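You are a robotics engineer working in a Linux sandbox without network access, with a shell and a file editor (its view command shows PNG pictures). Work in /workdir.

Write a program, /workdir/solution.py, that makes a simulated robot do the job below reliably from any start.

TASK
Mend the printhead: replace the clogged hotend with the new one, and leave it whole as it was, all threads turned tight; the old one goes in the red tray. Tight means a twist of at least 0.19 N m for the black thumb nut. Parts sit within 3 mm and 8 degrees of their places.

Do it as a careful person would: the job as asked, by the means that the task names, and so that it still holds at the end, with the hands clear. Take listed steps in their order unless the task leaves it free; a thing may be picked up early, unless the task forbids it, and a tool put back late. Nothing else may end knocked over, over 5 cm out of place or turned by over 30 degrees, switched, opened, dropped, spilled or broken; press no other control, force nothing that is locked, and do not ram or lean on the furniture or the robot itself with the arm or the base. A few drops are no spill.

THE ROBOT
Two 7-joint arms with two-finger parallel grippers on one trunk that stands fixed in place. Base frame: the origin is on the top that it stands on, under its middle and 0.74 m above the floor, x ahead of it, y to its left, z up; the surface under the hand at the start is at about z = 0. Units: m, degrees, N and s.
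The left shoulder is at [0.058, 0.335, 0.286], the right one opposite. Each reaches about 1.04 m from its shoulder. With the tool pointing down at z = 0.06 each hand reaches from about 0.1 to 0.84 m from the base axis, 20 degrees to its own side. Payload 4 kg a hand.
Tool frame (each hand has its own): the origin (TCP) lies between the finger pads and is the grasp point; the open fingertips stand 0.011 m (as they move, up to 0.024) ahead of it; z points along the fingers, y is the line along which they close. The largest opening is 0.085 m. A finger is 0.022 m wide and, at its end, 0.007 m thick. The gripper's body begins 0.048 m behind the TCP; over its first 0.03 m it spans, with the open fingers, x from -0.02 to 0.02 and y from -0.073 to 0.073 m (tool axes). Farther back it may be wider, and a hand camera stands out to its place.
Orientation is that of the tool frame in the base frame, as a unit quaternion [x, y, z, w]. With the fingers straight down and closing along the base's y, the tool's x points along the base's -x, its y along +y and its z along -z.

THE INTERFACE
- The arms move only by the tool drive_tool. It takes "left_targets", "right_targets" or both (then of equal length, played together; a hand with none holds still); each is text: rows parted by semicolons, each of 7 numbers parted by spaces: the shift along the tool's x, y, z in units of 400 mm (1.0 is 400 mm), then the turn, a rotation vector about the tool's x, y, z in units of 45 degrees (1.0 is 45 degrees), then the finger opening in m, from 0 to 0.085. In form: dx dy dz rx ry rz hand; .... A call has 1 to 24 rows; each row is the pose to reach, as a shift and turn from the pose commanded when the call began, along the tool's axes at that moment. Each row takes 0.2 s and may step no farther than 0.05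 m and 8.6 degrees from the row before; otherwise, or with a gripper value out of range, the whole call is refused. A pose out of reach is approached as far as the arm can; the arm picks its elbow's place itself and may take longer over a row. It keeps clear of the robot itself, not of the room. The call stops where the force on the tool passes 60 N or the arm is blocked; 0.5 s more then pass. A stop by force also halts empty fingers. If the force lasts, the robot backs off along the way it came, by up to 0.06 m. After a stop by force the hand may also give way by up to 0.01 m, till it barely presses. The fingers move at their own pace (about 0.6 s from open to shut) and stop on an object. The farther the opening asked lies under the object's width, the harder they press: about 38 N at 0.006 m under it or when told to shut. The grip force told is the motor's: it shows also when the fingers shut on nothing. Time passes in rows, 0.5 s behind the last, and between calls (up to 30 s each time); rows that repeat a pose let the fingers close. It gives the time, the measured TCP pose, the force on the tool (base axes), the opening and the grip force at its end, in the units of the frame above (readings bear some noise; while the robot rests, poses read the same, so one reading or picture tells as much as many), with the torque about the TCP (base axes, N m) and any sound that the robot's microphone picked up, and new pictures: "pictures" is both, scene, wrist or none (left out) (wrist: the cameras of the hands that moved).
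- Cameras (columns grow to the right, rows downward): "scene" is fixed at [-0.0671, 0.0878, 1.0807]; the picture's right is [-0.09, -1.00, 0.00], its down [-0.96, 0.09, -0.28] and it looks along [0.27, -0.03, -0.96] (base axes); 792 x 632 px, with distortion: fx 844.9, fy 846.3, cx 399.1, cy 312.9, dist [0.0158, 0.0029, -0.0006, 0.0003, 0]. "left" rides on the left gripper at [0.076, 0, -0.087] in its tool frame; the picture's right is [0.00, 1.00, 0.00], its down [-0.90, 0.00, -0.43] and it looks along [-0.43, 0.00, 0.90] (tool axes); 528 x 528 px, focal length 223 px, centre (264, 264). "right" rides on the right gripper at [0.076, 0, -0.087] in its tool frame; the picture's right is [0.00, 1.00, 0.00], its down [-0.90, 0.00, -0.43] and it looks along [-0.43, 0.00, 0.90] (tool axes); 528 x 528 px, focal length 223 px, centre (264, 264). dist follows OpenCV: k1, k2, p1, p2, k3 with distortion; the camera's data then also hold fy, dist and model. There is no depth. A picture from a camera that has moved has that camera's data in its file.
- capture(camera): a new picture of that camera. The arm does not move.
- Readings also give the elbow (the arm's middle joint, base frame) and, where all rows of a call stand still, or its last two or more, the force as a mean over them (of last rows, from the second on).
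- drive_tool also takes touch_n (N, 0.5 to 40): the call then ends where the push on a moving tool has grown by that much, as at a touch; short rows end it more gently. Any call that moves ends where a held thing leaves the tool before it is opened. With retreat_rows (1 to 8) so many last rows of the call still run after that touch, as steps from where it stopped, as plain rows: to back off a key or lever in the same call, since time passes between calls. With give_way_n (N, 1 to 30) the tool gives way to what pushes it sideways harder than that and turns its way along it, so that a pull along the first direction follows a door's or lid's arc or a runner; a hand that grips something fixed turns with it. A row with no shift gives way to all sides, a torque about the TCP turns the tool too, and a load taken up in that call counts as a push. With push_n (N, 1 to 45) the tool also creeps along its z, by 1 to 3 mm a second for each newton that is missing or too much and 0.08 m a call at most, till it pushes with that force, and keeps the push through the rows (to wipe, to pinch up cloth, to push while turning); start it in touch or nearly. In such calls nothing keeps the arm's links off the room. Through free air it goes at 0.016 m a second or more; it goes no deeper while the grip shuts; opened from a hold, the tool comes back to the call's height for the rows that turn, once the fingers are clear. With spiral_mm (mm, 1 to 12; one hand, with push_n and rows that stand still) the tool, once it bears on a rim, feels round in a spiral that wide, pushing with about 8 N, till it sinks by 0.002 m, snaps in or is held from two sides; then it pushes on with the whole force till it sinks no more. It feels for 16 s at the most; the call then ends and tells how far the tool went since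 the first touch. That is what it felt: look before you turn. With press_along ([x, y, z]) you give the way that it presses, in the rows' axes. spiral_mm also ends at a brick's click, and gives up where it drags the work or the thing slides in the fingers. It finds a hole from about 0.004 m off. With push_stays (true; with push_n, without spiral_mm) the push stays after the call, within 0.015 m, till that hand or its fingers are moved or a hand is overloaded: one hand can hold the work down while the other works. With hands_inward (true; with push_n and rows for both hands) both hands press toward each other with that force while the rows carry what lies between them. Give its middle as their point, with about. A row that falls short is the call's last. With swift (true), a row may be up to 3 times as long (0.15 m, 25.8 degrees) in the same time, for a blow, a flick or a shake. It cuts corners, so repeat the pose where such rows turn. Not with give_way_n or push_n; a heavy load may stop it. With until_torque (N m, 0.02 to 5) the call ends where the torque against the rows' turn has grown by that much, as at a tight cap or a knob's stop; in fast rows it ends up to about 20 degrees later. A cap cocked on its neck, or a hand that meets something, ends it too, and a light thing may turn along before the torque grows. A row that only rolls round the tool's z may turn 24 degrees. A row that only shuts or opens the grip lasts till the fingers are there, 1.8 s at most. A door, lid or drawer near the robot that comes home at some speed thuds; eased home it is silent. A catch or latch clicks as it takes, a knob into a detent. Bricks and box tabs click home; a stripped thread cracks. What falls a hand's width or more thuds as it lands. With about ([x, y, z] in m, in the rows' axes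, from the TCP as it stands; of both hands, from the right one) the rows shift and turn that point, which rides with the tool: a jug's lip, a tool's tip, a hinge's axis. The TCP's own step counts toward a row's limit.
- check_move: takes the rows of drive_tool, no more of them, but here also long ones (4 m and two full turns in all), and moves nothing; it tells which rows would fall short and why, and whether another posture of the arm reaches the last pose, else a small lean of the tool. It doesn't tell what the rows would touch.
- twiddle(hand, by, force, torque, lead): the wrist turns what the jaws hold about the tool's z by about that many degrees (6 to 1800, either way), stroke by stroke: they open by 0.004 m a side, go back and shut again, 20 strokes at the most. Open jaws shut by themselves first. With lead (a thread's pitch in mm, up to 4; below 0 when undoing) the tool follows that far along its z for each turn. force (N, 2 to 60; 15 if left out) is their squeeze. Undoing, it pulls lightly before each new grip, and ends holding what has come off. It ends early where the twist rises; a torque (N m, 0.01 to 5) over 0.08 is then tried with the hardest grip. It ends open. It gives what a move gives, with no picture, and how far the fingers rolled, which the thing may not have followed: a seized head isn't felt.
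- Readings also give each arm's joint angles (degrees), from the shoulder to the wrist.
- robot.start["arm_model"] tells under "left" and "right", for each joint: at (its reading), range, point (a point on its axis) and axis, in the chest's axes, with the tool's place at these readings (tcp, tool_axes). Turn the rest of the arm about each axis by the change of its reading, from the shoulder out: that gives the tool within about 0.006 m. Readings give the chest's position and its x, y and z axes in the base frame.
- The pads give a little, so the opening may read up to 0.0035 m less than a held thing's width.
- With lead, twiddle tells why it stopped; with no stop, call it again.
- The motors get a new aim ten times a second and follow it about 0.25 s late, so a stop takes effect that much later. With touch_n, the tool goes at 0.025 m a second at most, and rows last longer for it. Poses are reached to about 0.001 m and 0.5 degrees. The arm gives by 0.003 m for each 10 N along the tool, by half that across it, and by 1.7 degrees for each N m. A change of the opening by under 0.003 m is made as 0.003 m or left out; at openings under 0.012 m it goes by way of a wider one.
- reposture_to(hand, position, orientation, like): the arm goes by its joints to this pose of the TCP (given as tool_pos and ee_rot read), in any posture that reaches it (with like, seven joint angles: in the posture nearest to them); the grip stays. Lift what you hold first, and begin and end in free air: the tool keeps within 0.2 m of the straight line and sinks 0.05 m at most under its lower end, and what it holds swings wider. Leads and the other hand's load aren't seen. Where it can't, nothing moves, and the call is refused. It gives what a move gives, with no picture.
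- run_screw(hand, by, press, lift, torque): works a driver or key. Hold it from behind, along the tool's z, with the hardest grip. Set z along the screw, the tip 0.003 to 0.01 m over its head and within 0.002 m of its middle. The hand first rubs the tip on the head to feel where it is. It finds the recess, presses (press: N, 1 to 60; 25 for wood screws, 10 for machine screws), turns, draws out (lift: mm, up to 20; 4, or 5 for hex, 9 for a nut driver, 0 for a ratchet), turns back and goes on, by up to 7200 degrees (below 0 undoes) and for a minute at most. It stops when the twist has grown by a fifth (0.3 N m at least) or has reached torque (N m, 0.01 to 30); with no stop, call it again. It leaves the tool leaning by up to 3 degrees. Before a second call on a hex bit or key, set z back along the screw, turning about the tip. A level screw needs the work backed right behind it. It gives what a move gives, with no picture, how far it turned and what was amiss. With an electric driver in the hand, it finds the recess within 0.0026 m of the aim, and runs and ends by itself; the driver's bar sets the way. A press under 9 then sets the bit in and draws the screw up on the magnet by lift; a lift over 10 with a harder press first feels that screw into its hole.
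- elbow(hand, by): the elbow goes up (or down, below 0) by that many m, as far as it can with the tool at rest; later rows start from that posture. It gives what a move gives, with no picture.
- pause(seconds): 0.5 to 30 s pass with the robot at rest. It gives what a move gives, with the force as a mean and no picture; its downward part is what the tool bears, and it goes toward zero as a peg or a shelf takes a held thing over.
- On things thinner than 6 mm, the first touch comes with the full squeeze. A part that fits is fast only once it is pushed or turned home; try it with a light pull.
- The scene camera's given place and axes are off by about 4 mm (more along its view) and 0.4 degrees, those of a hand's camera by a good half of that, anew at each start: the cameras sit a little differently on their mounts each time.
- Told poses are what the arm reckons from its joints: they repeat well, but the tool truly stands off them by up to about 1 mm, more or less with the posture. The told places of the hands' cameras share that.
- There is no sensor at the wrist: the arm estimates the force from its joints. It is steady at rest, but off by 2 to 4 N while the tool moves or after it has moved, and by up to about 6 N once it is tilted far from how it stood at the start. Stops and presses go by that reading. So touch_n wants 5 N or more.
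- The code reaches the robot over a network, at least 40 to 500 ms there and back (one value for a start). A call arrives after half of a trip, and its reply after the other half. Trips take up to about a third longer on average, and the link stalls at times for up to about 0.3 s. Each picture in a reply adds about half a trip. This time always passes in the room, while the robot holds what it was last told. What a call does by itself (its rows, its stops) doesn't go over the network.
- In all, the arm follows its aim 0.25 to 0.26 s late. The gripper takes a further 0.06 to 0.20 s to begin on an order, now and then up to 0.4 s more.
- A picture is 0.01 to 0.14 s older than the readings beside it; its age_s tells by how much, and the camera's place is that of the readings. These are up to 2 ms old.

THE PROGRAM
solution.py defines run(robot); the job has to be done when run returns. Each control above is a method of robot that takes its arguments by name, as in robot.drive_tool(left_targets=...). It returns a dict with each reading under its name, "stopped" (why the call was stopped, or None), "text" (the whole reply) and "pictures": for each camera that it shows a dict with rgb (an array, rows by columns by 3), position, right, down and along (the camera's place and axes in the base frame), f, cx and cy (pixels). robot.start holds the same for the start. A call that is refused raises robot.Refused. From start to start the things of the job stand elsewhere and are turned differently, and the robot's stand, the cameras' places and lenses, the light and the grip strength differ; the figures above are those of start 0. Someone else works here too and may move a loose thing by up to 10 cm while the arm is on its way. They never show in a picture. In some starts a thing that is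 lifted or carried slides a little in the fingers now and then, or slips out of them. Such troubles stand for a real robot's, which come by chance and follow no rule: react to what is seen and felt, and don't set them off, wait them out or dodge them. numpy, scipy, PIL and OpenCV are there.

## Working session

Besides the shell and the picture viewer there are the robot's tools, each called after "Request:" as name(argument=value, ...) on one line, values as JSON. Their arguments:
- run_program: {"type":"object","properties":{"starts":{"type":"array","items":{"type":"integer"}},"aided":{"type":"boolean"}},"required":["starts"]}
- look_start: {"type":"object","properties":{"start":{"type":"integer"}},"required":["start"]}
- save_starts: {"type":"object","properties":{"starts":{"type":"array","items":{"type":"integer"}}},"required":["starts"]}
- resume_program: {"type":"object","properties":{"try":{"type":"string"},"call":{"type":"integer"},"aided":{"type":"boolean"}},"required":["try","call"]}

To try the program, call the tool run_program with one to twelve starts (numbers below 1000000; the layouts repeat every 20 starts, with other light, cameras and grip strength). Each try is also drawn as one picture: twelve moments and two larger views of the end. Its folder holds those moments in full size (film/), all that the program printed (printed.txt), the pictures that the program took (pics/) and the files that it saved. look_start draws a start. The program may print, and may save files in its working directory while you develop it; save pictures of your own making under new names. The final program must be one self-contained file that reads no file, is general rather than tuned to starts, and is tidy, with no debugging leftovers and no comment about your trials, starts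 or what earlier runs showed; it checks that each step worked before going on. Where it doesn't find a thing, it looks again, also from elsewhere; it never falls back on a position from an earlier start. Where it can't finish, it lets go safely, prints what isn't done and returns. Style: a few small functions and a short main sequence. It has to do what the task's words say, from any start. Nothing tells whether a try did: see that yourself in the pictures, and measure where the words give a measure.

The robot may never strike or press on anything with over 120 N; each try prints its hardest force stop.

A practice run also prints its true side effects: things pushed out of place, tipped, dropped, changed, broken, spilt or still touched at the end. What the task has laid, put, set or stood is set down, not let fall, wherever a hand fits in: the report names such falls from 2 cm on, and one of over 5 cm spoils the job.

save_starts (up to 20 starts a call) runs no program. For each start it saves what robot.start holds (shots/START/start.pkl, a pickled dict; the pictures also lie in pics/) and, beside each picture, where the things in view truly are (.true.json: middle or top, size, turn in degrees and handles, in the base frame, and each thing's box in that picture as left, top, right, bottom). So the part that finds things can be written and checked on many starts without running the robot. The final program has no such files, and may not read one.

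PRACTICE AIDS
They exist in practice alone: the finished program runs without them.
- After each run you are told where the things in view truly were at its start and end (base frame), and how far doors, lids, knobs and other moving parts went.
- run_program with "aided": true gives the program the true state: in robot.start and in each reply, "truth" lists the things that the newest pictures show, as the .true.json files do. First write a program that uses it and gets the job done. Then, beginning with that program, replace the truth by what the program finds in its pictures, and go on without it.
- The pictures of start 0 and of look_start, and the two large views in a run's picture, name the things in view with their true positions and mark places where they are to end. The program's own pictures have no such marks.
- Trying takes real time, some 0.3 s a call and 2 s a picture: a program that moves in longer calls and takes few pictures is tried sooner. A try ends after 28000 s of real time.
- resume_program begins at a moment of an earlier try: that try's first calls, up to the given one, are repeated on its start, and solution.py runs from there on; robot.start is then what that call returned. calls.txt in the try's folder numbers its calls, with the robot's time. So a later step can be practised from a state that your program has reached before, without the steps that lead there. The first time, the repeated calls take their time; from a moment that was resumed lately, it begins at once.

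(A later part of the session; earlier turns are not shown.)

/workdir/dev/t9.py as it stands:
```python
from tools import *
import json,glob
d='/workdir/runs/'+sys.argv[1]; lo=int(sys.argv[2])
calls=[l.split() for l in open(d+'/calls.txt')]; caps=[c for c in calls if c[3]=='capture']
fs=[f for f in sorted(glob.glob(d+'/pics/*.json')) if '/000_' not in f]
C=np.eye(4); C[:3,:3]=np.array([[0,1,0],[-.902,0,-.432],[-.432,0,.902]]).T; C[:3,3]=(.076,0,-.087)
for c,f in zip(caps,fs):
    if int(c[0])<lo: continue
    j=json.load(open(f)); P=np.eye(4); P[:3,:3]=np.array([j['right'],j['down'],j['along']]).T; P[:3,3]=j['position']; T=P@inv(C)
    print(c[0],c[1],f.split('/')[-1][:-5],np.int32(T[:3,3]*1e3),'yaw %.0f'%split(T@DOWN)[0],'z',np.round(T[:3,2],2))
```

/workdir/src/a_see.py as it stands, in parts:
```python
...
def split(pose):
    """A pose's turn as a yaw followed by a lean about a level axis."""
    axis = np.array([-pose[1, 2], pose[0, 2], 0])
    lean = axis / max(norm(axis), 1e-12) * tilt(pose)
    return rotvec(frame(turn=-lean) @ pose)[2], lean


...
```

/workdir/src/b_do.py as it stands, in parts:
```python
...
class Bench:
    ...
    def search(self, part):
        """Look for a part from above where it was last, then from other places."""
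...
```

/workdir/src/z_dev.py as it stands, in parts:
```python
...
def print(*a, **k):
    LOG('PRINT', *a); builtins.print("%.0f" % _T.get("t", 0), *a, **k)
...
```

View /workdir/runs/035_start214/film.png

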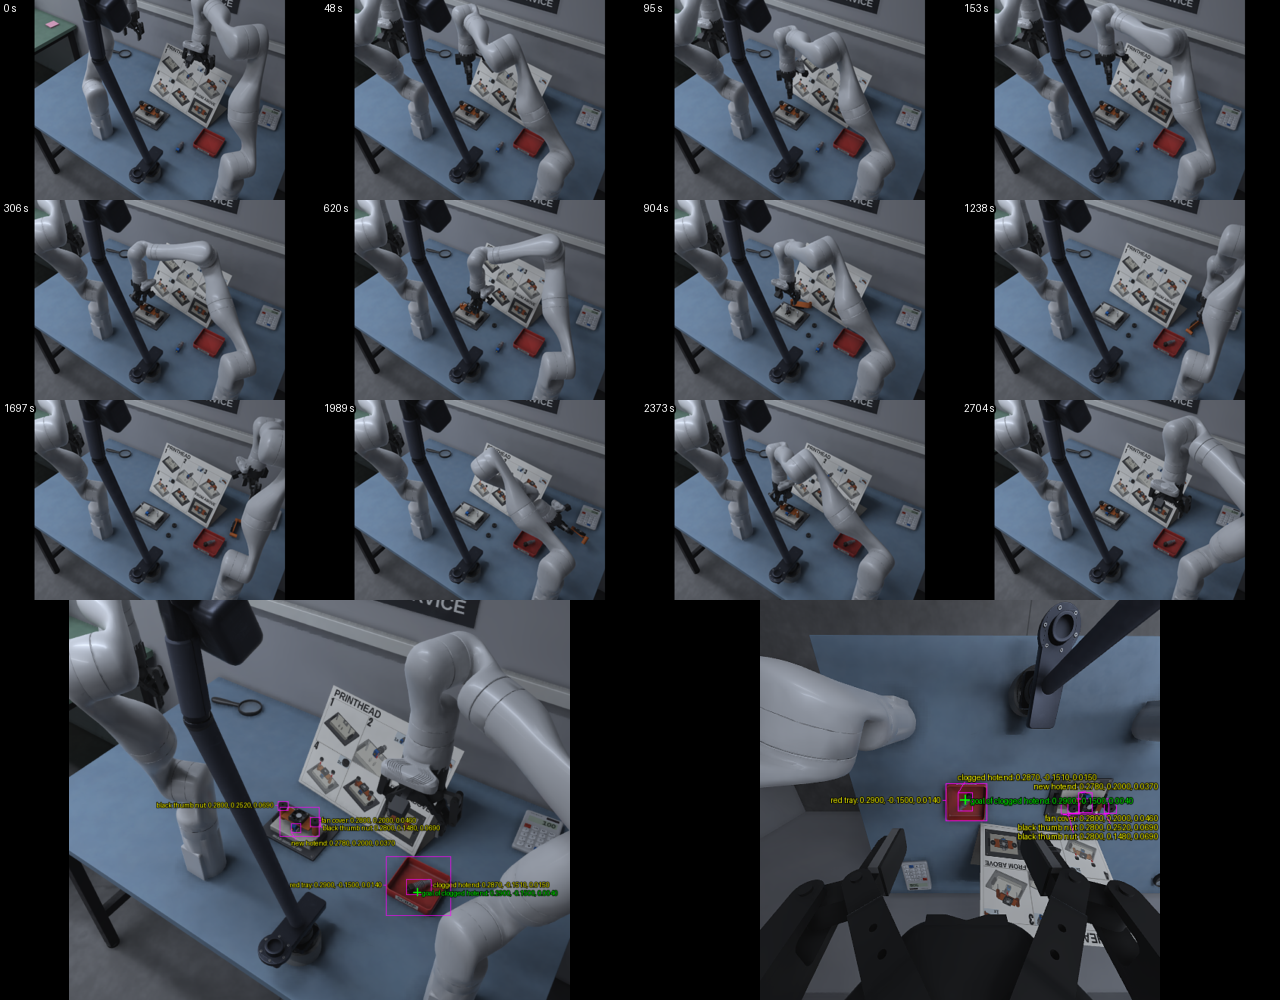

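Request:
run_program(starts=[236,237,223,220,222,226,227,228,229,230,231,234])

```text
start 236: the program ran to its end; ended at 1430 s after 334 calls; force stops 0; side effects: none; picture: runs/036_start236/film.png
truly, at the start (base frame, m): new hotend middle [0.212, 0.049, 0.011], turned -133.0 degrees; fan cover middle [0.28, 0.25, 0.046], turned -90.0 degrees; black thumb nut middle [0.28, 0.302, 0.069], turned -90.0 degrees; black thumb nut middle [0.28, 0.198, 0.069], turned -90.0 degrees; clogged hotend middle [0.279, 0.25, 0.037], turned -90.0 degrees; head scrap top [0.29, -0.1, 0.004], turned -90.0 degrees; leaflet middle [0.517, 0.131, 0.133], turned -77.0 degrees; red tray middle [0.29, -0.1, 0.014], turned -90.0 degrees; magnifying glass middle [0.63, 0.77, 0.009], turned -75.0 degrees
truly, at the end (base frame, m): new hotend middle [0.278, 0.25, 0.037], turned -90.0 degrees; fan cover middle [0.28, 0.25, 0.046], turned -90.0 degrees; black thumb nut middle [0.28, 0.302, 0.069], turned 13.0 degrees; black thumb nut middle [0.28, 0.198, 0.069], turned -85.0 degrees; clogged hotend middle [0.291, -0.099, 0.015], turned 135.0 degrees; head scrap top [0.29, -0.1, 0.004], turned -90.0 degrees; red tray middle [0.29, -0.1, 0.014], turned -90.0 degrees
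The printhead is mended.

start 237: the program ran to its end; ended at 1379 s after 321 calls; force stops 0; side effects: none; picture: runs/036_start237/film.png
truly, at the start (base frame, m): new hotend middle [0.181, -0.263, 0.011], turned 136.0 degrees; fan cover middle [0.233, -0.12, 0.046], turned -45.0 degrees; black thumb nut middle [0.197, -0.083, 0.069], turned -45.0 degrees; black thumb nut middle [0.27, -0.157, 0.069], turned -45.0 degrees; clogged hotend middle [0.233, -0.121, 0.037], turned -45.0 degrees; head scrap top [0.34, -0.31, 0.004], turned -84.0 degrees; leaflet middle [0.397, 0.07, 0.133], turned -54.0 degrees; red tray middle [0.34, -0.31, 0.014], turned -84.0 degrees
truly, at the end (base frame, m): new hotend middle [0.232, -0.122, 0.037], turned -45.0 degrees; fan cover middle [0.233, -0.12, 0.046], turned -45.0 degrees; black thumb nut middle [0.197, -0.083, 0.069], turned 165.0 degrees; black thumb nut middle [0.27, -0.157, 0.069], turned -115.0 degrees; clogged hotend middle [0.34, -0.309, 0.015], turned 15.0 degrees; head scrap top [0.34, -0.311, 0.004], turned -84.0 degrees; leaflet middle [0.397, 0.07, 0.133], turned -54.0 degrees
The printhead is mended.

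start 223: the program ran to its end; ended at 1506 s after 329 calls; force stops 0; side effects: none; picture: runs/036_start223/film.png
truly, at the start (base frame, m): new hotend middle [0.405, -0.187, 0.011], turned -145.0 degrees; fan cover middle [0.233, -0.05, 0.046], turned -45.0 degrees; black thumb nut middle [0.197, -0.013, 0.069], turned -45.0 degrees; black thumb nut middle [0.27, -0.086, 0.069], turned -45.0 degrees; clogged hotend middle [0.233, -0.05, 0.037], turned -45.0 degrees; head scrap top [0.488, -0.29, 0.004], turned -45.0 degrees; leaflet middle [0.464, 0.085, 0.133], turned -57.0 degrees; red tray middle [0.488, -0.29, 0.014], turned -45.0 degrees
truly, at the end (base frame, m): new hotend middle [0.233, -0.05, 0.037], turned -45.0 degrees; fan cover middle [0.234, -0.049, 0.046], turned -45.0 degrees; black thumb nut middle [0.197, -0.013, 0.069], turned 37.0 degrees; black thumb nut middle [0.27, -0.086, 0.069], turned -126.0 degrees; clogged hotend middle [0.489, -0.291, 0.015], turned -90.0 degrees; head scrap top [0.488, -0.29, 0.004], turned -45.0 degrees
The printhead is mended.

start 220: the program ran to its end; ended at 1709 s after 481 calls; force stops 0; side effects: none; picture: runs/036_start220/film.png
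truly, at the start (base frame, m): new hotend middle [0.254, 0.028, 0.011], turned 58.0 degrees; fan cover middle [0.23, 0.2, 0.046], turned -90.0 degrees; black thumb nut middle [0.23, 0.252, 0.069], turned -90.0 degrees; black thumb nut middle [0.23, 0.148, 0.069], turned -90.0 degrees; clogged hotend middle [0.229, 0.2, 0.037], turned -90.0 degrees; head scrap top [0.24, -0.15, 0.004], turned -90.0 degrees; leaflet middle [0.468, 0.251, 0.133], turned -79.0 degrees; red tray middle [0.24, -0.15, 0.014], turned -90.0 degrees
truly, at the end (base frame, m): new hotend middle [0.228, 0.2, 0.037], turned -90.0 degrees; fan cover middle [0.23, 0.2, 0.046], turned -90.0 degrees; black thumb nut middle [0.23, 0.252, 0.069], turned -130.0 degrees; black thumb nut middle [0.23, 0.148, 0.069], turned -161.0 degrees; clogged hotend middle [0.24, -0.15, 0.015], turned 134.0 degrees; head scrap top [0.24, -0.15, 0.004], turned -90.0 degrees; red tray middle [0.24, -0.15, 0.014], turned -90.0 degrees
Trouble: the new hotend left the fingers.
Trouble: the thumb nut left the fingers.
Trouble: the arm was held up on its way.
The printhead is mended.

start 222: the program ran to its end; ended at 1437 s after 344 calls; force stops 0; side effects: none; picture: runs/036_start222/film.png
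truly, at the start (base frame, m): new hotend middle [0.297, -0.015, 0.011], turned -58.0 degrees; fan cover middle [0.23, 0.2, 0.046], turned -90.0 degrees; black thumb nut middle [0.23, 0.252, 0.069], turned -90.0 degrees; black thumb nut middle [0.23, 0.148, 0.069], turned -90.0 degrees; clogged hotend middle [0.229, 0.2, 0.037], turned -90.0 degrees; head scrap top [0.24, -0.15, 0.004], turned -90.0 degrees; magnifying glass middle [0.58, 0.72, 0.009], turned -75.0 degrees; leaflet middle [0.444, 0.338, 0.133], turned -83.0 degrees; red tray middle [0.24, -0.15, 0.014], turned -90.0 degrees
truly, at the end (base frame, m): new hotend middle [0.228, 0.2, 0.037], turned -90.0 degrees; fan cover middle [0.23, 0.2, 0.046], turned -90.0 degrees; black thumb nut middle [0.23, 0.252, 0.069], turned 3.0 degrees; black thumb nut middle [0.23, 0.148, 0.069], turned -112.0 degrees; clogged hotend middle [0.243, -0.148, 0.015], turned 135.0 degrees; head scrap top [0.24, -0.15, 0.004], turned -90.0 degrees; red tray middle [0.24, -0.15, 0.014], turned -90.0 degrees
The printhead is mended.

start 226: the program ran to its end; ended at 2383 s after 701 calls; force stops 0; side effects: none; picture: runs/036_start226/film.png
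truly, at the start (base frame, m): new hotend middle [0.228, 0.422, 0.011], turned 108.0 degrees; fan cover middle [0.28, 0.25, 0.046], turned -90.0 degrees; black thumb nut middle [0.28, 0.302, 0.069], turned -90.0 degrees; black thumb nut middle [0.28, 0.198, 0.069], turned -90.0 degrees; clogged hotend middle [0.279, 0.25, 0.037], turned -90.0 degrees; head scrap top [0.29, -0.1, 0.004], turned -90.0 degrees; leaflet middle [0.52, 0.186, 0.133], turned -92.0 degrees; red tray middle [0.29, -0.1, 0.014], turned -90.0 degrees; magnifying glass middle [0.63, 0.77, 0.009], turned -75.0 degrees
truly, at the end (base frame, m): new hotend middle [0.279, 0.25, 0.037], turned -90.0 degrees; fan cover middle [0.28, 0.251, 0.046], turned -90.0 degrees; black thumb nut middle [0.28, 0.302, 0.069], turned 14.0 degrees; black thumb nut middle [0.28, 0.198, 0.069], turned -164.0 degrees; clogged hotend middle [0.285, -0.1, 0.015], turned 150.0 degrees; head scrap top [0.286, -0.1, 0.004], turned -92.0 degrees; red tray middle [0.286, -0.1, 0.014], turned -92.0 degrees
Trouble: the fan cover left the fingers.
Trouble: the clogged hotend left the fingers.
Trouble: the fan cover will not stand upright.
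Trouble: the fan cover will not stand upright.
The printhead is mended.

start 227: the program ran to its end; ended at 1526 s after 331 calls; force stops 0; side effects: none; picture: runs/036_start227/film.png
truly, at the start (base frame, m): new hotend middle [0.328, -0.021, 0.011], turned -11.0 degrees; fan cover middle [0.28, 0.2, 0.046], turned -90.0 degrees; black thumb nut middle [0.28, 0.252, 0.069], turned -90.0 degrees; black thumb nut middle [0.28, 0.148, 0.069], turned -90.0 degrees; clogged hotend middle [0.279, 0.2, 0.037], turned -90.0 degrees; head scrap top [0.29, -0.15, 0.004], turned -90.0 degrees; red tray middle [0.29, -0.15, 0.014], turned -90.0 degrees; leaflet middle [0.563, 0.173, 0.133], turned -92.0 degrees
truly, at the end (base frame, m): new hotend middle [0.279, 0.2, 0.037], turned -90.0 degrees; fan cover middle [0.28, 0.2, 0.046], turned -90.0 degrees; black thumb nut middle [0.28, 0.252, 0.069], turned 37.0 degrees; black thumb nut middle [0.28, 0.148, 0.069], turned -101.0 degrees; clogged hotend middle [0.291, -0.151, 0.015], turned 135.0 degrees; head scrap top [0.29, -0.15, 0.004], turned -90.0 degrees; red tray middle [0.29, -0.15, 0.014], turned -90.0 degrees
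The printhead is mended.

start 228: the program ran to its end; ended at 1399 s after 334 calls; force stops 0; side effects: none; picture: runs/036_start228/film.png
truly, at the start (base frame, m): new hotend middle [0.277, 0.017, 0.011], turned -10.0 degrees; fan cover middle [0.28, 0.2, 0.046], turned -90.0 degrees; black thumb nut middle [0.28, 0.252, 0.069], turned -90.0 degrees; black thumb nut middle [0.28, 0.148, 0.069], turned -90.0 degrees; clogged hotend middle [0.279, 0.2, 0.037], turned -90.0 degrees; head scrap top [0.29, -0.15, 0.004], turned -90.0 degrees; leaflet middle [0.52, 0.278, 0.133], turned -86.0 degrees; red tray middle [0.29, -0.15, 0.014], turned -90.0 degrees
truly, at the end (base frame, m): new hotend middle [0.279, 0.2, 0.037], turned -89.0 degrees; fan cover middle [0.28, 0.201, 0.046], turned -90.0 degrees; black thumb nut middle [0.28, 0.252, 0.069], turned 27.0 degrees; black thumb nut middle [0.28, 0.148, 0.069], turned -85.0 degrees; clogged hotend middle [0.29, -0.15, 0.015], turned 135.0 degrees; head scrap top [0.29, -0.15, 0.004], turned -90.0 degrees; red tray middle [0.29, -0.15, 0.014], turned -90.0 degrees
The printhead is mended.

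start 229: the program ran to its end; ended at 1495 s after 333 calls; force stops 0; side effects: none; picture: runs/036_start229/film.png
truly, at the start (base frame, m): new hotend middle [0.36, 0.035, 0.011], turned -8.0 degrees; fan cover middle [0.304, 0.12, 0.046], turned -135.0 degrees; black thumb nut middle [0.341, 0.157, 0.069], turned -135.0 degrees; black thumb nut middle [0.267, 0.083, 0.069], turned -135.0 degrees; clogged hotend middle [0.303, 0.121, 0.037], turned -135.0 degrees; head scrap top [0.209, -0.05, 0.004], turned 43.0 degrees; leaflet middle [0.59, 0.038, 0.133], turned -141.0 degrees; red tray middle [0.209, -0.05, 0.014], turned 43.0 degrees
truly, at the end (base frame, m): new hotend middle [0.303, 0.121, 0.037], turned -135.0 degrees; fan cover middle [0.304, 0.12, 0.046], turned -135.0 degrees; black thumb nut middle [0.341, 0.157, 0.069], turned -20.0 degrees; black thumb nut middle [0.267, 0.083, 0.069], turned -151.0 degrees; clogged hotend middle [0.209, -0.049, 0.015], turned -165.0 degrees; head scrap top [0.209, -0.05, 0.004], turned 43.0 degrees; calculator middle [0.163, -0.502, 0.01], turned -131.0 degrees
The printhead is mended.

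start 230: the program ran to its end; ended at 1526 s after 357 calls; force stops 0; side effects: none; picture: runs/036_start230/film.png
truly, at the start (base frame, m): new hotend middle [0.219, 0.204, 0.011], turned -81.0 degrees; fan cover middle [0.375, 0.191, 0.046], turned -135.0 degrees; black thumb nut middle [0.412, 0.228, 0.069], turned -135.0 degrees; black thumb nut middle [0.338, 0.154, 0.069], turned -135.0 degrees; clogged hotend middle [0.374, 0.192, 0.037], turned -135.0 degrees; head scrap top [0.171, 0.066, 0.004], turned -51.0 degrees; leaflet middle [0.542, 0.054, 0.133], turned -142.0 degrees; red tray middle [0.171, 0.066, 0.014], turned -51.0 degrees
truly, at the end (base frame, m): new hotend middle [0.374, 0.191, 0.037], turned -135.0 degrees; fan cover middle [0.375, 0.191, 0.046], turned -135.0 degrees; black thumb nut middle [0.412, 0.228, 0.069], turned -158.0 degrees; black thumb nut middle [0.338, 0.154, 0.069], turned 124.0 degrees; clogged hotend middle [0.17, 0.068, 0.015], turned -164.0 degrees; head scrap top [0.171, 0.066, 0.004], turned -52.0 degrees; red tray middle [0.171, 0.066, 0.014], turned -52.0 degrees
The printhead is mended.

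start 231: the program ran to its end; ended at 1380 s after 331 calls; force stops 0; side effects: none; picture: runs/036_start231/film.png
truly, at the start (base frame, m): new hotend middle [0.212, -0.028, 0.011], turned -47.0 degrees; fan cover middle [0.23, 0.2, 0.046], turned -90.0 degrees; black thumb nut middle [0.23, 0.252, 0.069], turned -90.0 degrees; black thumb nut middle [0.23, 0.148, 0.069], turned -90.0 degrees; clogged hotend middle [0.229, 0.2, 0.037], turned -90.0 degrees; head scrap top [0.24, -0.15, 0.004], turned -90.0 degrees; leaflet middle [0.489, 0.108, 0.133], turned -75.0 degrees; red tray middle [0.24, -0.15, 0.014], turned -90.0 degrees; magnifying glass middle [0.58, 0.72, 0.009], turned -75.0 degrees
truly, at the end (base frame, m): new hotend middle [0.229, 0.2, 0.037], turned -90.0 degrees; fan cover middle [0.23, 0.2, 0.046], turned -90.0 degrees; black thumb nut middle [0.23, 0.252, 0.069], turned 14.0 degrees; black thumb nut middle [0.23, 0.148, 0.069], turned -164.0 degrees; clogged hotend middle [0.24, -0.151, 0.015], turned 135.0 degrees; head scrap top [0.24, -0.15, 0.004], turned -90.0 degrees; red tray middle [0.24, -0.15, 0.014], turned -90.0 degrees
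The printhead is mended.

start 234: the program ran to its end; ended at 1474 s after 363 calls; force stops 0; side effects: none; picture: runs/036_start234/film.png
truly, at the start (base frame, m): new hotend middle [0.189, -0.043, 0.011], turned -85.0 degrees; fan cover middle [0.28, 0.2, 0.046], turned -90.0 degrees; black thumb nut middle [0.28, 0.252, 0.069], turned -90.0 degrees; black thumb nut middle [0.28, 0.148, 0.069], turned -90.0 degrees; clogged hotend middle [0.279, 0.2, 0.037], turned -90.0 degrees; head scrap top [0.29, -0.15, 0.004], turned -90.0 degrees; leaflet middle [0.5, 0.094, 0.133], turned -99.0 degrees; red tray middle [0.29, -0.15, 0.014], turned -90.0 degrees; magnifying glass middle [0.63, 0.72, 0.009], turned -75.0 degrees
truly, at the end (base frame, m): new hotend middle [0.279, 0.2, 0.037], turned -90.0 degrees; fan cover middle [0.28, 0.2, 0.046], turned -90.0 degrees; black thumb nut middle [0.28, 0.252, 0.069], turned 17.0 degrees; black thumb nut middle [0.28, 0.148, 0.069], turned -93.0 degrees; clogged hotend middle [0.291, -0.15, 0.015], turned 135.0 degrees; head scrap top [0.29, -0.15, 0.004], turned -90.0 degrees; red tray middle [0.29, -0.15, 0.014], turned -90.0 degrees
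Trouble: the fan cover is not where it should be.
The printhead is mended.
```

View /workdir/runs/036_start226/film.png

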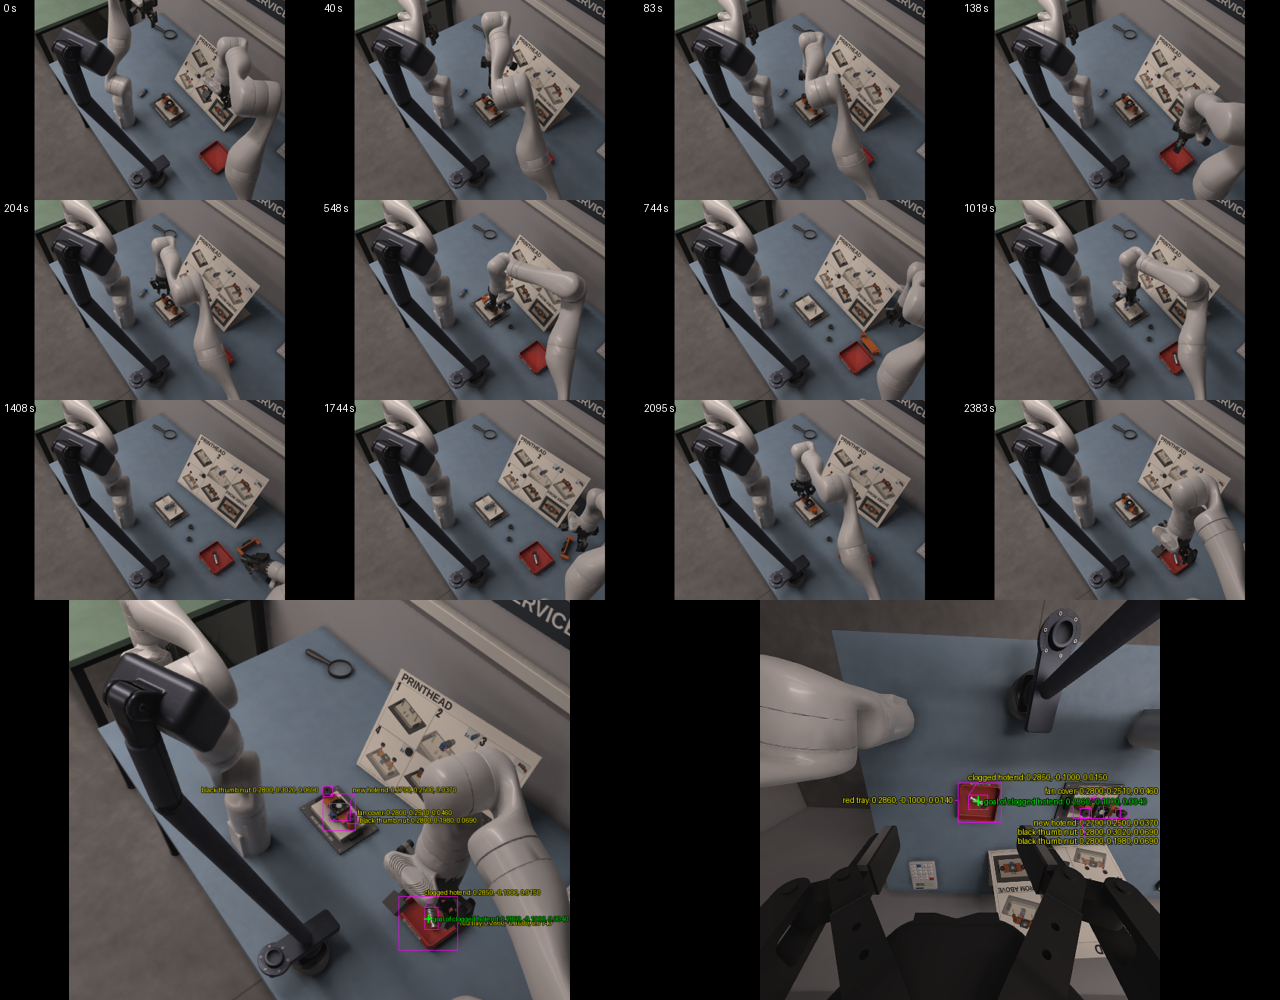

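View /workdir/runs/036_start220/film.png

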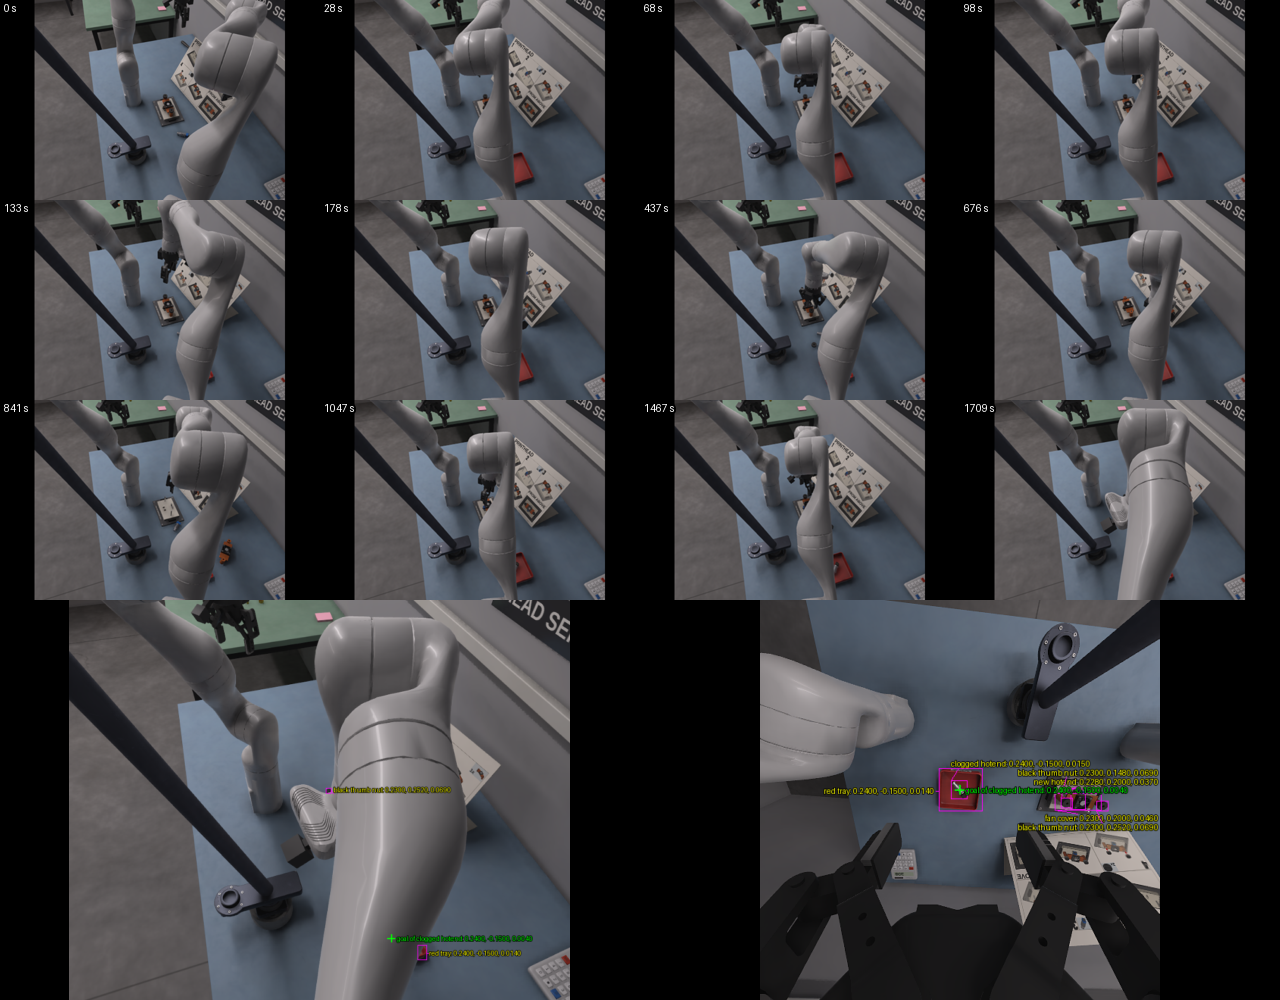

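```bash
cd /workdir/dev && python3 t9.py 036_start226 300 | awk '$2<1900' | sed -e 's/  */ /g' | head -70; cat ../mont.py | head -20
```

```text
308 1116.2 349_right [ 448 -170 106] yaw 87 z [-0. -0. -1.]
310 1123.7 351_right [ 448 -169 106] yaw -158 z [ 0. 0. -1.]
312 1131.0 353_right [ 449 -170 107] yaw -43 z [ 0. 0. -1.]
318 1144.9 360_right [ 396 -153 84] yaw -90 z [ 0. -0.4 -0.91]
322 1149.3 364_right [ 396 -162 67] yaw -90 z [ 0. -0.39 -0.92]
337 1190.8 379_right [ 448 -170 115] yaw -43 z [ 0. 0. -1.]
339 1198.2 381_right [ 448 -170 114] yaw -158 z [ 0. 0. -1.]
341 1205.7 384_right [ 449 -170 115] yaw 87 z [ 0. -0. -1.]
348 1222.8 391_right [ 506 -158 84] yaw 75 z [-0.11 -0.4 -0.91]
352 1227.0 395_right [ 505 -166 66] yaw 76 z [-0.11 -0.44 -0.89]
368 1262.3 412_right [ 448 -170 113] yaw 87 z [-0. -0. -1.]
370 1269.8 414_right [ 449 -170 113] yaw -158 z [ 0. -0. -1.]
372 1277.2 416_right [ 449 -170 113] yaw -43 z [-0. 0. -1.]
379 1292.4 423_right [ 402 -127 84] yaw -103 z [-0.09 -0.4 -0.91]
383 1296.7 427_right [ 399 -136 66] yaw -103 z [-0.09 -0.38 -0.92]
398 1337.5 443_right [ 448 -170 115] yaw -43 z [ 0. 0. -1.]
400 1344.9 445_right [ 448 -170 115] yaw -158 z [ 0. 0. -1.]
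402 1352.3 447_right [ 448 -169 114] yaw 87 z [ 0. 0. -1.]
410 1373.2 455_right [ 506 -153 84] yaw 75 z [-0.1 -0.41 -0.91]
417 1388.1 462_right [ 403 -136 64] yaw 76 z [-0.09 -0.34 -0.94]
433 1420.8 479_right [ 448 -170 112] yaw 87 z [ 0. -0. -1.]
435 1428.3 481_right [ 448 -170 111] yaw -158 z [ 0. -0. -1.]
437 1435.7 483_right [ 448 -170 111] yaw -43 z [ 0. 0. -1.]
443 1449.8 489_right [ 397 -137 83] yaw -94 z [-0.03 -0.42 -0.91]
447 1454.1 493_right [ 395 -147 66] yaw -94 z [-0.03 -0.39 -0.92]
462 1494.0 509_right [ 449 -170 114] yaw -43 z [ 0. -0. -1.]
464 1501.4 511_right [ 448 -170 114] yaw -158 z [ 0. 0. -1.]
466 1508.8 513_right [ 449 -170 114] yaw 87 z [ 0. 0. -1.]
472 1521.8 519_right [ 403 -137 84] yaw 83 z [-0.04 -0.41 -0.91]
476 1527.0 523_right [ 403 -140 64] yaw 82 z [-0.07 -0.54 -0.84]
492 1559.8 539_right [ 448 -170 113] yaw 87 z [-0. -0.01 -1. ]
494 1567.2 542_right [ 449 -170 113] yaw -158 z [ 0. -0. -1.]
496 1574.7 544_right [ 449 -170 113] yaw -43 z [ 0. 0. -1.]
504 1594.2 552_right [435 -99 75] yaw -82 z [ 0.06 -0.41 -0.91]
512 1607.8 560_right [ 391 -156 66] yaw -82 z [ 0.06 -0.41 -0.91]
527 1647.8 575_right [ 448 -170 114] yaw -43 z [ 0.01 0. -1. ]
529 1655.2 578_right [ 448 -170 114] yaw -158 z [ 0.01 0. -1. ]
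531 1662.6 580_right [ 449 -170 114] yaw 87 z [ 0. -0. -1.]
537 1679.7 586_right [ 506 -157 84] yaw 79 z [-0.08 -0.41 -0.91]
544 1692.3 593_right [ 401 -147 64] yaw 79 z [-0.06 -0.36 -0.93]
559 1723.2 608_right [ 449 -170 112] yaw 88 z [-0. -0. -1.]
561 1730.6 610_right [ 449 -170 112] yaw -158 z [ 0. -0. -1.]
563 1738.0 612_right [ 449 -170 112] yaw -43 z [ 0. 0. -1.]
570 1754.1 620_right [410 -98 67] yaw -63 z [ 0.28 -0.53 -0.8 ]
575 1758.1 625_right [ 415 -109 52] yaw -62 z [ 0.27 -0.53 -0.81]
590 1793.7 640_right [ 448 -170 98] yaw -43 z [-0. 0. -1.]
592 1800.0 642_right [ 448 -170 99] yaw -158 z [-0. -0. -1.]
594 1807.5 644_right [ 448 -170 98] yaw 88 z [ 0. -0. -1.]
599 1819.9 649_right [ 448 -169 93] yaw -180 z [ 0. 0. -1.]
602 1822.9 652_right [ 447 -169 73] yaw -180 z [ 0. 0. -1.]
610 1844.5 661_right [277 250 128] yaw -90 z [ 0.01 0. -1. ]
612 1846.8 663_right [278 249 124] yaw -90 z [ 0. -0. -1.]
623 1869.0 674_right [278 249 130] yaw 4 z [-0. -0. -1.]
625 1876.3 676_right [278 249 130] yaw -111 z [-0. 0. -1.]
627 1883.4 678_right [278 249 130] yaw 134 z [ 0. 0. -1.]
632 1890.4 683_right [298 99 71] yaw 130 z [ 0.01 -0. -1. ]
635 1893.4 686_right [299 98 51] yaw 133 z [ 0.01 -0. -1. ]
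import sys,cv2,numpy as np
# mont.py out cols scale files...
out=sys.argv[1]; cols=int(sys.argv[2]); sz=int(sys.argv[3]); fs=sys.argv[4:]
ims=[]
for f in fs:
    crop=None
    if ':' in f: f,c=f.split(':'); crop=list(map(int,c.split(',')))
    i=cv2.imread(f)
    if crop: i=i[crop[1]:crop[3],crop[0]:crop[2]]
    k=sz/max(i.shape[:2]); i=cv2.resize(i,None,fx=k,fy=k,interpolation=cv2.INTER_CUBIC if k>1 else cv2.INTER_AREA)
    i=(255*(i/255.)**0.7).astype('uint8')
    cv2.putText(i,f.split('/')[-1][:-4],(2,14),0,0.5,(0,255,255),1)
    ims.append(i)
H=max(i.shape[0] for i in ims);W=max(i.shape[1] for i in ims)
rows=(len(ims)+cols-1)//cols
M=np.zeros((rows*H,cols*W,3),'uint8')
for k,i in enumerate(ims): M[k//cols*H:k//cols*H+i.shape[0],k%cols*W:k%cols*W+i.shape[1]]=i
cv2.imwrite(out,M)
```

```bash
cd /workdir && P=runs/036_start226/pics; python3 mont.py v/m.png 5 260 $(for n in 349 379 412 443 479 509 539 575 608 640; do echo $P/${n}_right.png:130,110,400,380; done) && sed -n 322,337p runs/036_start226/calls.txt | tr '\n' ';'
```

```text
322 1149.3 s capture;323 1152.9 s drive_tool;324 1154.3 s drive_tool;325 1154.7 s check_move;326 1156.5 s drive_tool;327 1159.9 s drive_tool;328 1164.9 s elbow;329 1165.9 s drive_tool;330 1168.7 s drive_tool;331 1169.9 s drive_tool;332 1171.6 s drive_tool;333 1174.7 s drive_tool;334 1176.1 s drive_tool;335 1180.2 s drive_tool;336 1190.5 s reposture_to;337 1190.8 s capture;
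```

View /workdir/v/m.png

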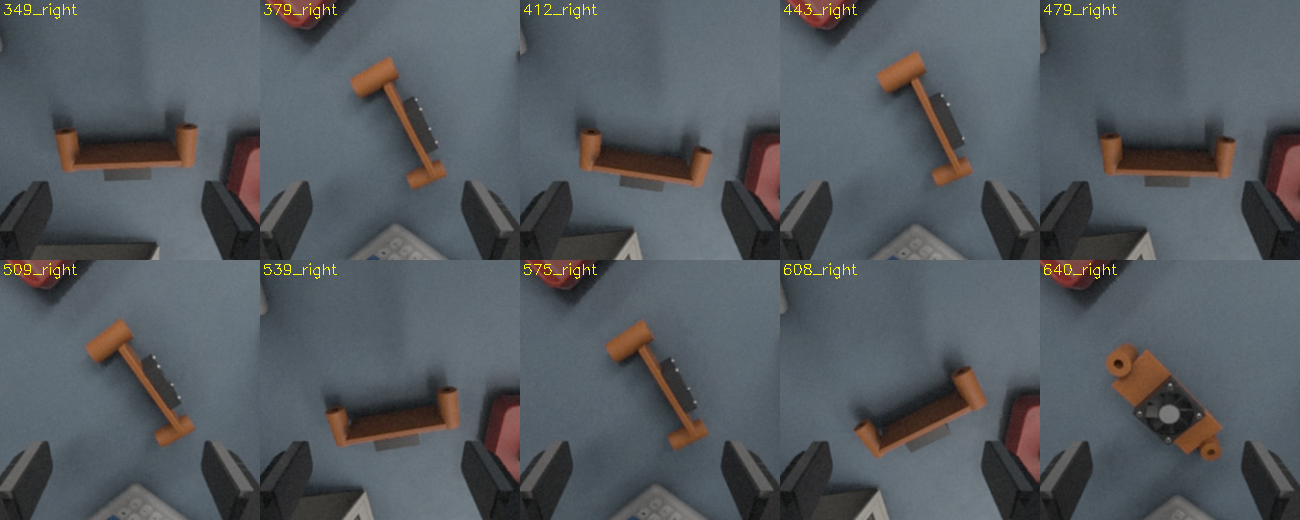

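```bash
cd /workdir/dev && cat > t17.py <<'E'
import glob,re,sys
for f in sorted(glob.glob('/workdir/runs/0*/log.txt')):
    if int(f.split('/')[-2][:3])<int(sys.argv[1]): continue
    g=d=None; name=''; before='?'
    for l in open(f):
        if 'plan_grip' in l: name=l.split('plan_grip')[1].strip()
        if m:=re.search(r'grip (w\d+) askew (\d+) lean (\d+) bite \[(.*?)\]',l): g=m; d=None
        if m:=re.search(r'down \(.* t([\d.]+)\) lean (\d+)',l): d=m
        if g and int(g[2])>8 and re.search(sys.argv[2],name):
            out=None
            if 'PRINT' in l: out=l.split('PRINT')[1].strip()[9:40]
            if d and (m:=re.search(r'measure .* t([\d.]+)\) m',l)): out='t'+m[1]
            if out:
                print(f.split('/')[-2][:3]+f.split('/')[-2][9:],l.split()[0][:-2],name[-5:],g[1],'a'+g[2],'l'+g[3],'b',[round(float(x)) for x in g[4].split()][::2],'res',d and d[1],'l',d and d[2],'->',out); g=None
E
python3 t17.py 20 cover | sort -k4,4 -k5.2n
```

```text
028104 1362 cover w18 a84 l4 b [4, 17] res 28.0 l 56 -> the fan cover left the fingers.
028104 1468 cover w18 a84 l4 b [4, 17] res 27.9 l 56 -> t90.2
031167 1054 cover w18 a132 l48 b [0, 17] res 76.3 l 56 -> t61.5
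031171 1056 cover w18 a84 l9 b [-4, 17] res 34.1 l 50 -> t90.4
031171 1111 cover w18 a84 l5 b [4, 17] res 27.8 l 56 -> t89.6
031171 1163 cover w18 a84 l8 b [-4, 17] res 33.9 l 50 -> t90.8
031171 1255 cover w18 a84 l7 b [4, 17] res 27.7 l 56 -> t91.0
031171 1309 cover w18 a78 l14 b [-5, 20] res 27.8 l 50 -> t89.8
031171 1370 cover w18 a84 l7 b [4, 17] res 28.1 l 56 -> t91.2
031171 1428 cover w18 a84 l9 b [-4, 17] res 34.1 l 50 -> t90.6
031171 1486 cover w18 a84 l4 b [4, 17] res 27.8 l 56 -> t90.5
031171 1541 cover w18 a90 l3 b [-4, 17] res 39.9 l 50 -> t90.3
031171 1604 cover w18 a90 l1 b [4, 17] res 34.0 l 56 -> t89.8
031178 1098 cover w18 a132 l48 b [0, 17] res 76.2 l 56 -> t180.0
031178 1171 cover w18 a132 l48 b [0, 17] res 75.8 l 56 -> t180.0
031178 1231 cover w18 a132 l48 b [0, 17] res 76.1 l 56 -> t180.0
031178 1283 cover w18 a132 l48 b [0, 17] res 75.8 l 56 -> t180.0
031178 1343 cover w18 a132 l48 b [0, 17] res 76.1 l 56 -> t180.0
031178 1395 cover w18 a132 l48 b [0, 19] res 76.0 l 56 -> t89.9
031178 1445 cover w18 a84 l5 b [4, 17] res 28.2 l 56 -> t91.6
031178 1494 cover w18 a90 l2 b [-4, 17] res 39.9 l 50 -> t62.9
032185 926 cover w18 a72 l17 b [8, 22] res 16.3 l 56 -> t61.8
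032187 1190 cover w18 a72 l21 b [-8, 22] res None l None -> the fingers met something.
032187 1250 cover w18 a78 l15 b [-5, 20] res None l None -> the fingers met something.
032187 1317 cover w18 a78 l12 b [5, 20] res None l None -> the fingers met something.
032187 1382 cover w18 a78 l11 b [5, 20] res None l None -> the fingers met something.
032187 1481 cover w18 a72 l16 b [8, 22] res 16.0 l 56 -> t63.1
032191 1783 cover w18 a156 l24 b [0, 17] res 99.9 l 56 -> t89.5
032198 1081 cover w18 a132 l48 b [0, 19] res 76.1 l 56 -> t62.5
032198 1265 cover w18 a132 l48 b [0, 19] res 75.9 l 56 -> t90.7
032198 1320 cover w18 a84 l5 b [4, 17] res 27.6 l 56 -> t62.7
032198 903 cover w18 a132 l47 b [0, 19] res 76.0 l 56 -> t61.6
027104 1030 cover w40 a12 l12 b [0, 15] res 0.0 l 12 -> t0.0
028104 1481 cover w40 a42 l48 b [-8, 20] res None l None -> the arm was held up on its way.
028104 1539 cover w40 a48 l44 b [-8, 20] res 0.0 l 48 -> t0.0
031162 1000 cover w40 a48 l14 b [8, 20] res 0.0 l 48 -> t0.0
031165 1438 cover w40 a48 l16 b [-8, 20] res 0.0 l 48 -> t0.0
031167 1111 cover w40 a42 l22 b [-8, 20] res 0.0 l 42 -> t0.0
031171 1666 cover w40 a48 l45 b [8, 20] res 0.0 l 48 -> t0.0
031178 1555 cover w40 a30 l31 b [8, 20] res 0.0 l 30 -> t0.0
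032185 1000 cover w40 a42 l22 b [-8, 20] res 0.0 l 42 -> t0.0
032187 1101 cover w40 a42 l44 b [8, 20] res 0.0 l 42 -> t0.0
032187 1551 cover w40 a30 l32 b [-8, 20] res 0.0 l 30 -> t0.0
032187 2143 cover w40 a12 l50 b [5, 18] res 0.0 l 12 -> t0.0
032187 974 cover w40 a18 l45 b [5, 18] res 0.0 l 18 -> t0.0
032191 1021 cover w40 a54 l33 b [8, 20] res 0.0 l 54 -> t0.0
032191 1152 cover w40 a42 l45 b [8, 20] res 0.0 l 42 -> t0.0
032191 1859 cover w40 a48 l43 b [-8, 20] res 0.0 l 48 -> t0.0
032191 889 cover w40 a18 l44 b [-5, 18] res 0.0 l 18 -> t0.0
032198 1135 cover w40 a18 l44 b [5, 18] res 0.0 l 18 -> t0.0
032198 1342 cover w40 a12 l50 b [5, 18] res 0.0 l 12 -> the fan cover left the fingers.
032198 949 cover w40 a18 l45 b [5, 18] res 0.0 l 18 -> t0.0
033198 1421 cover w40 a48 l14 b [8, 20] res None l None -> the hand met something.
033198 1478 cover w40 a48 l15 b [8, 20] res 0.0 l 48 -> t0.0
034185 1154 cover w40 a72 l18 b [-8, 20] res 16.6 l 56 -> the fan cover left the fingers.
```

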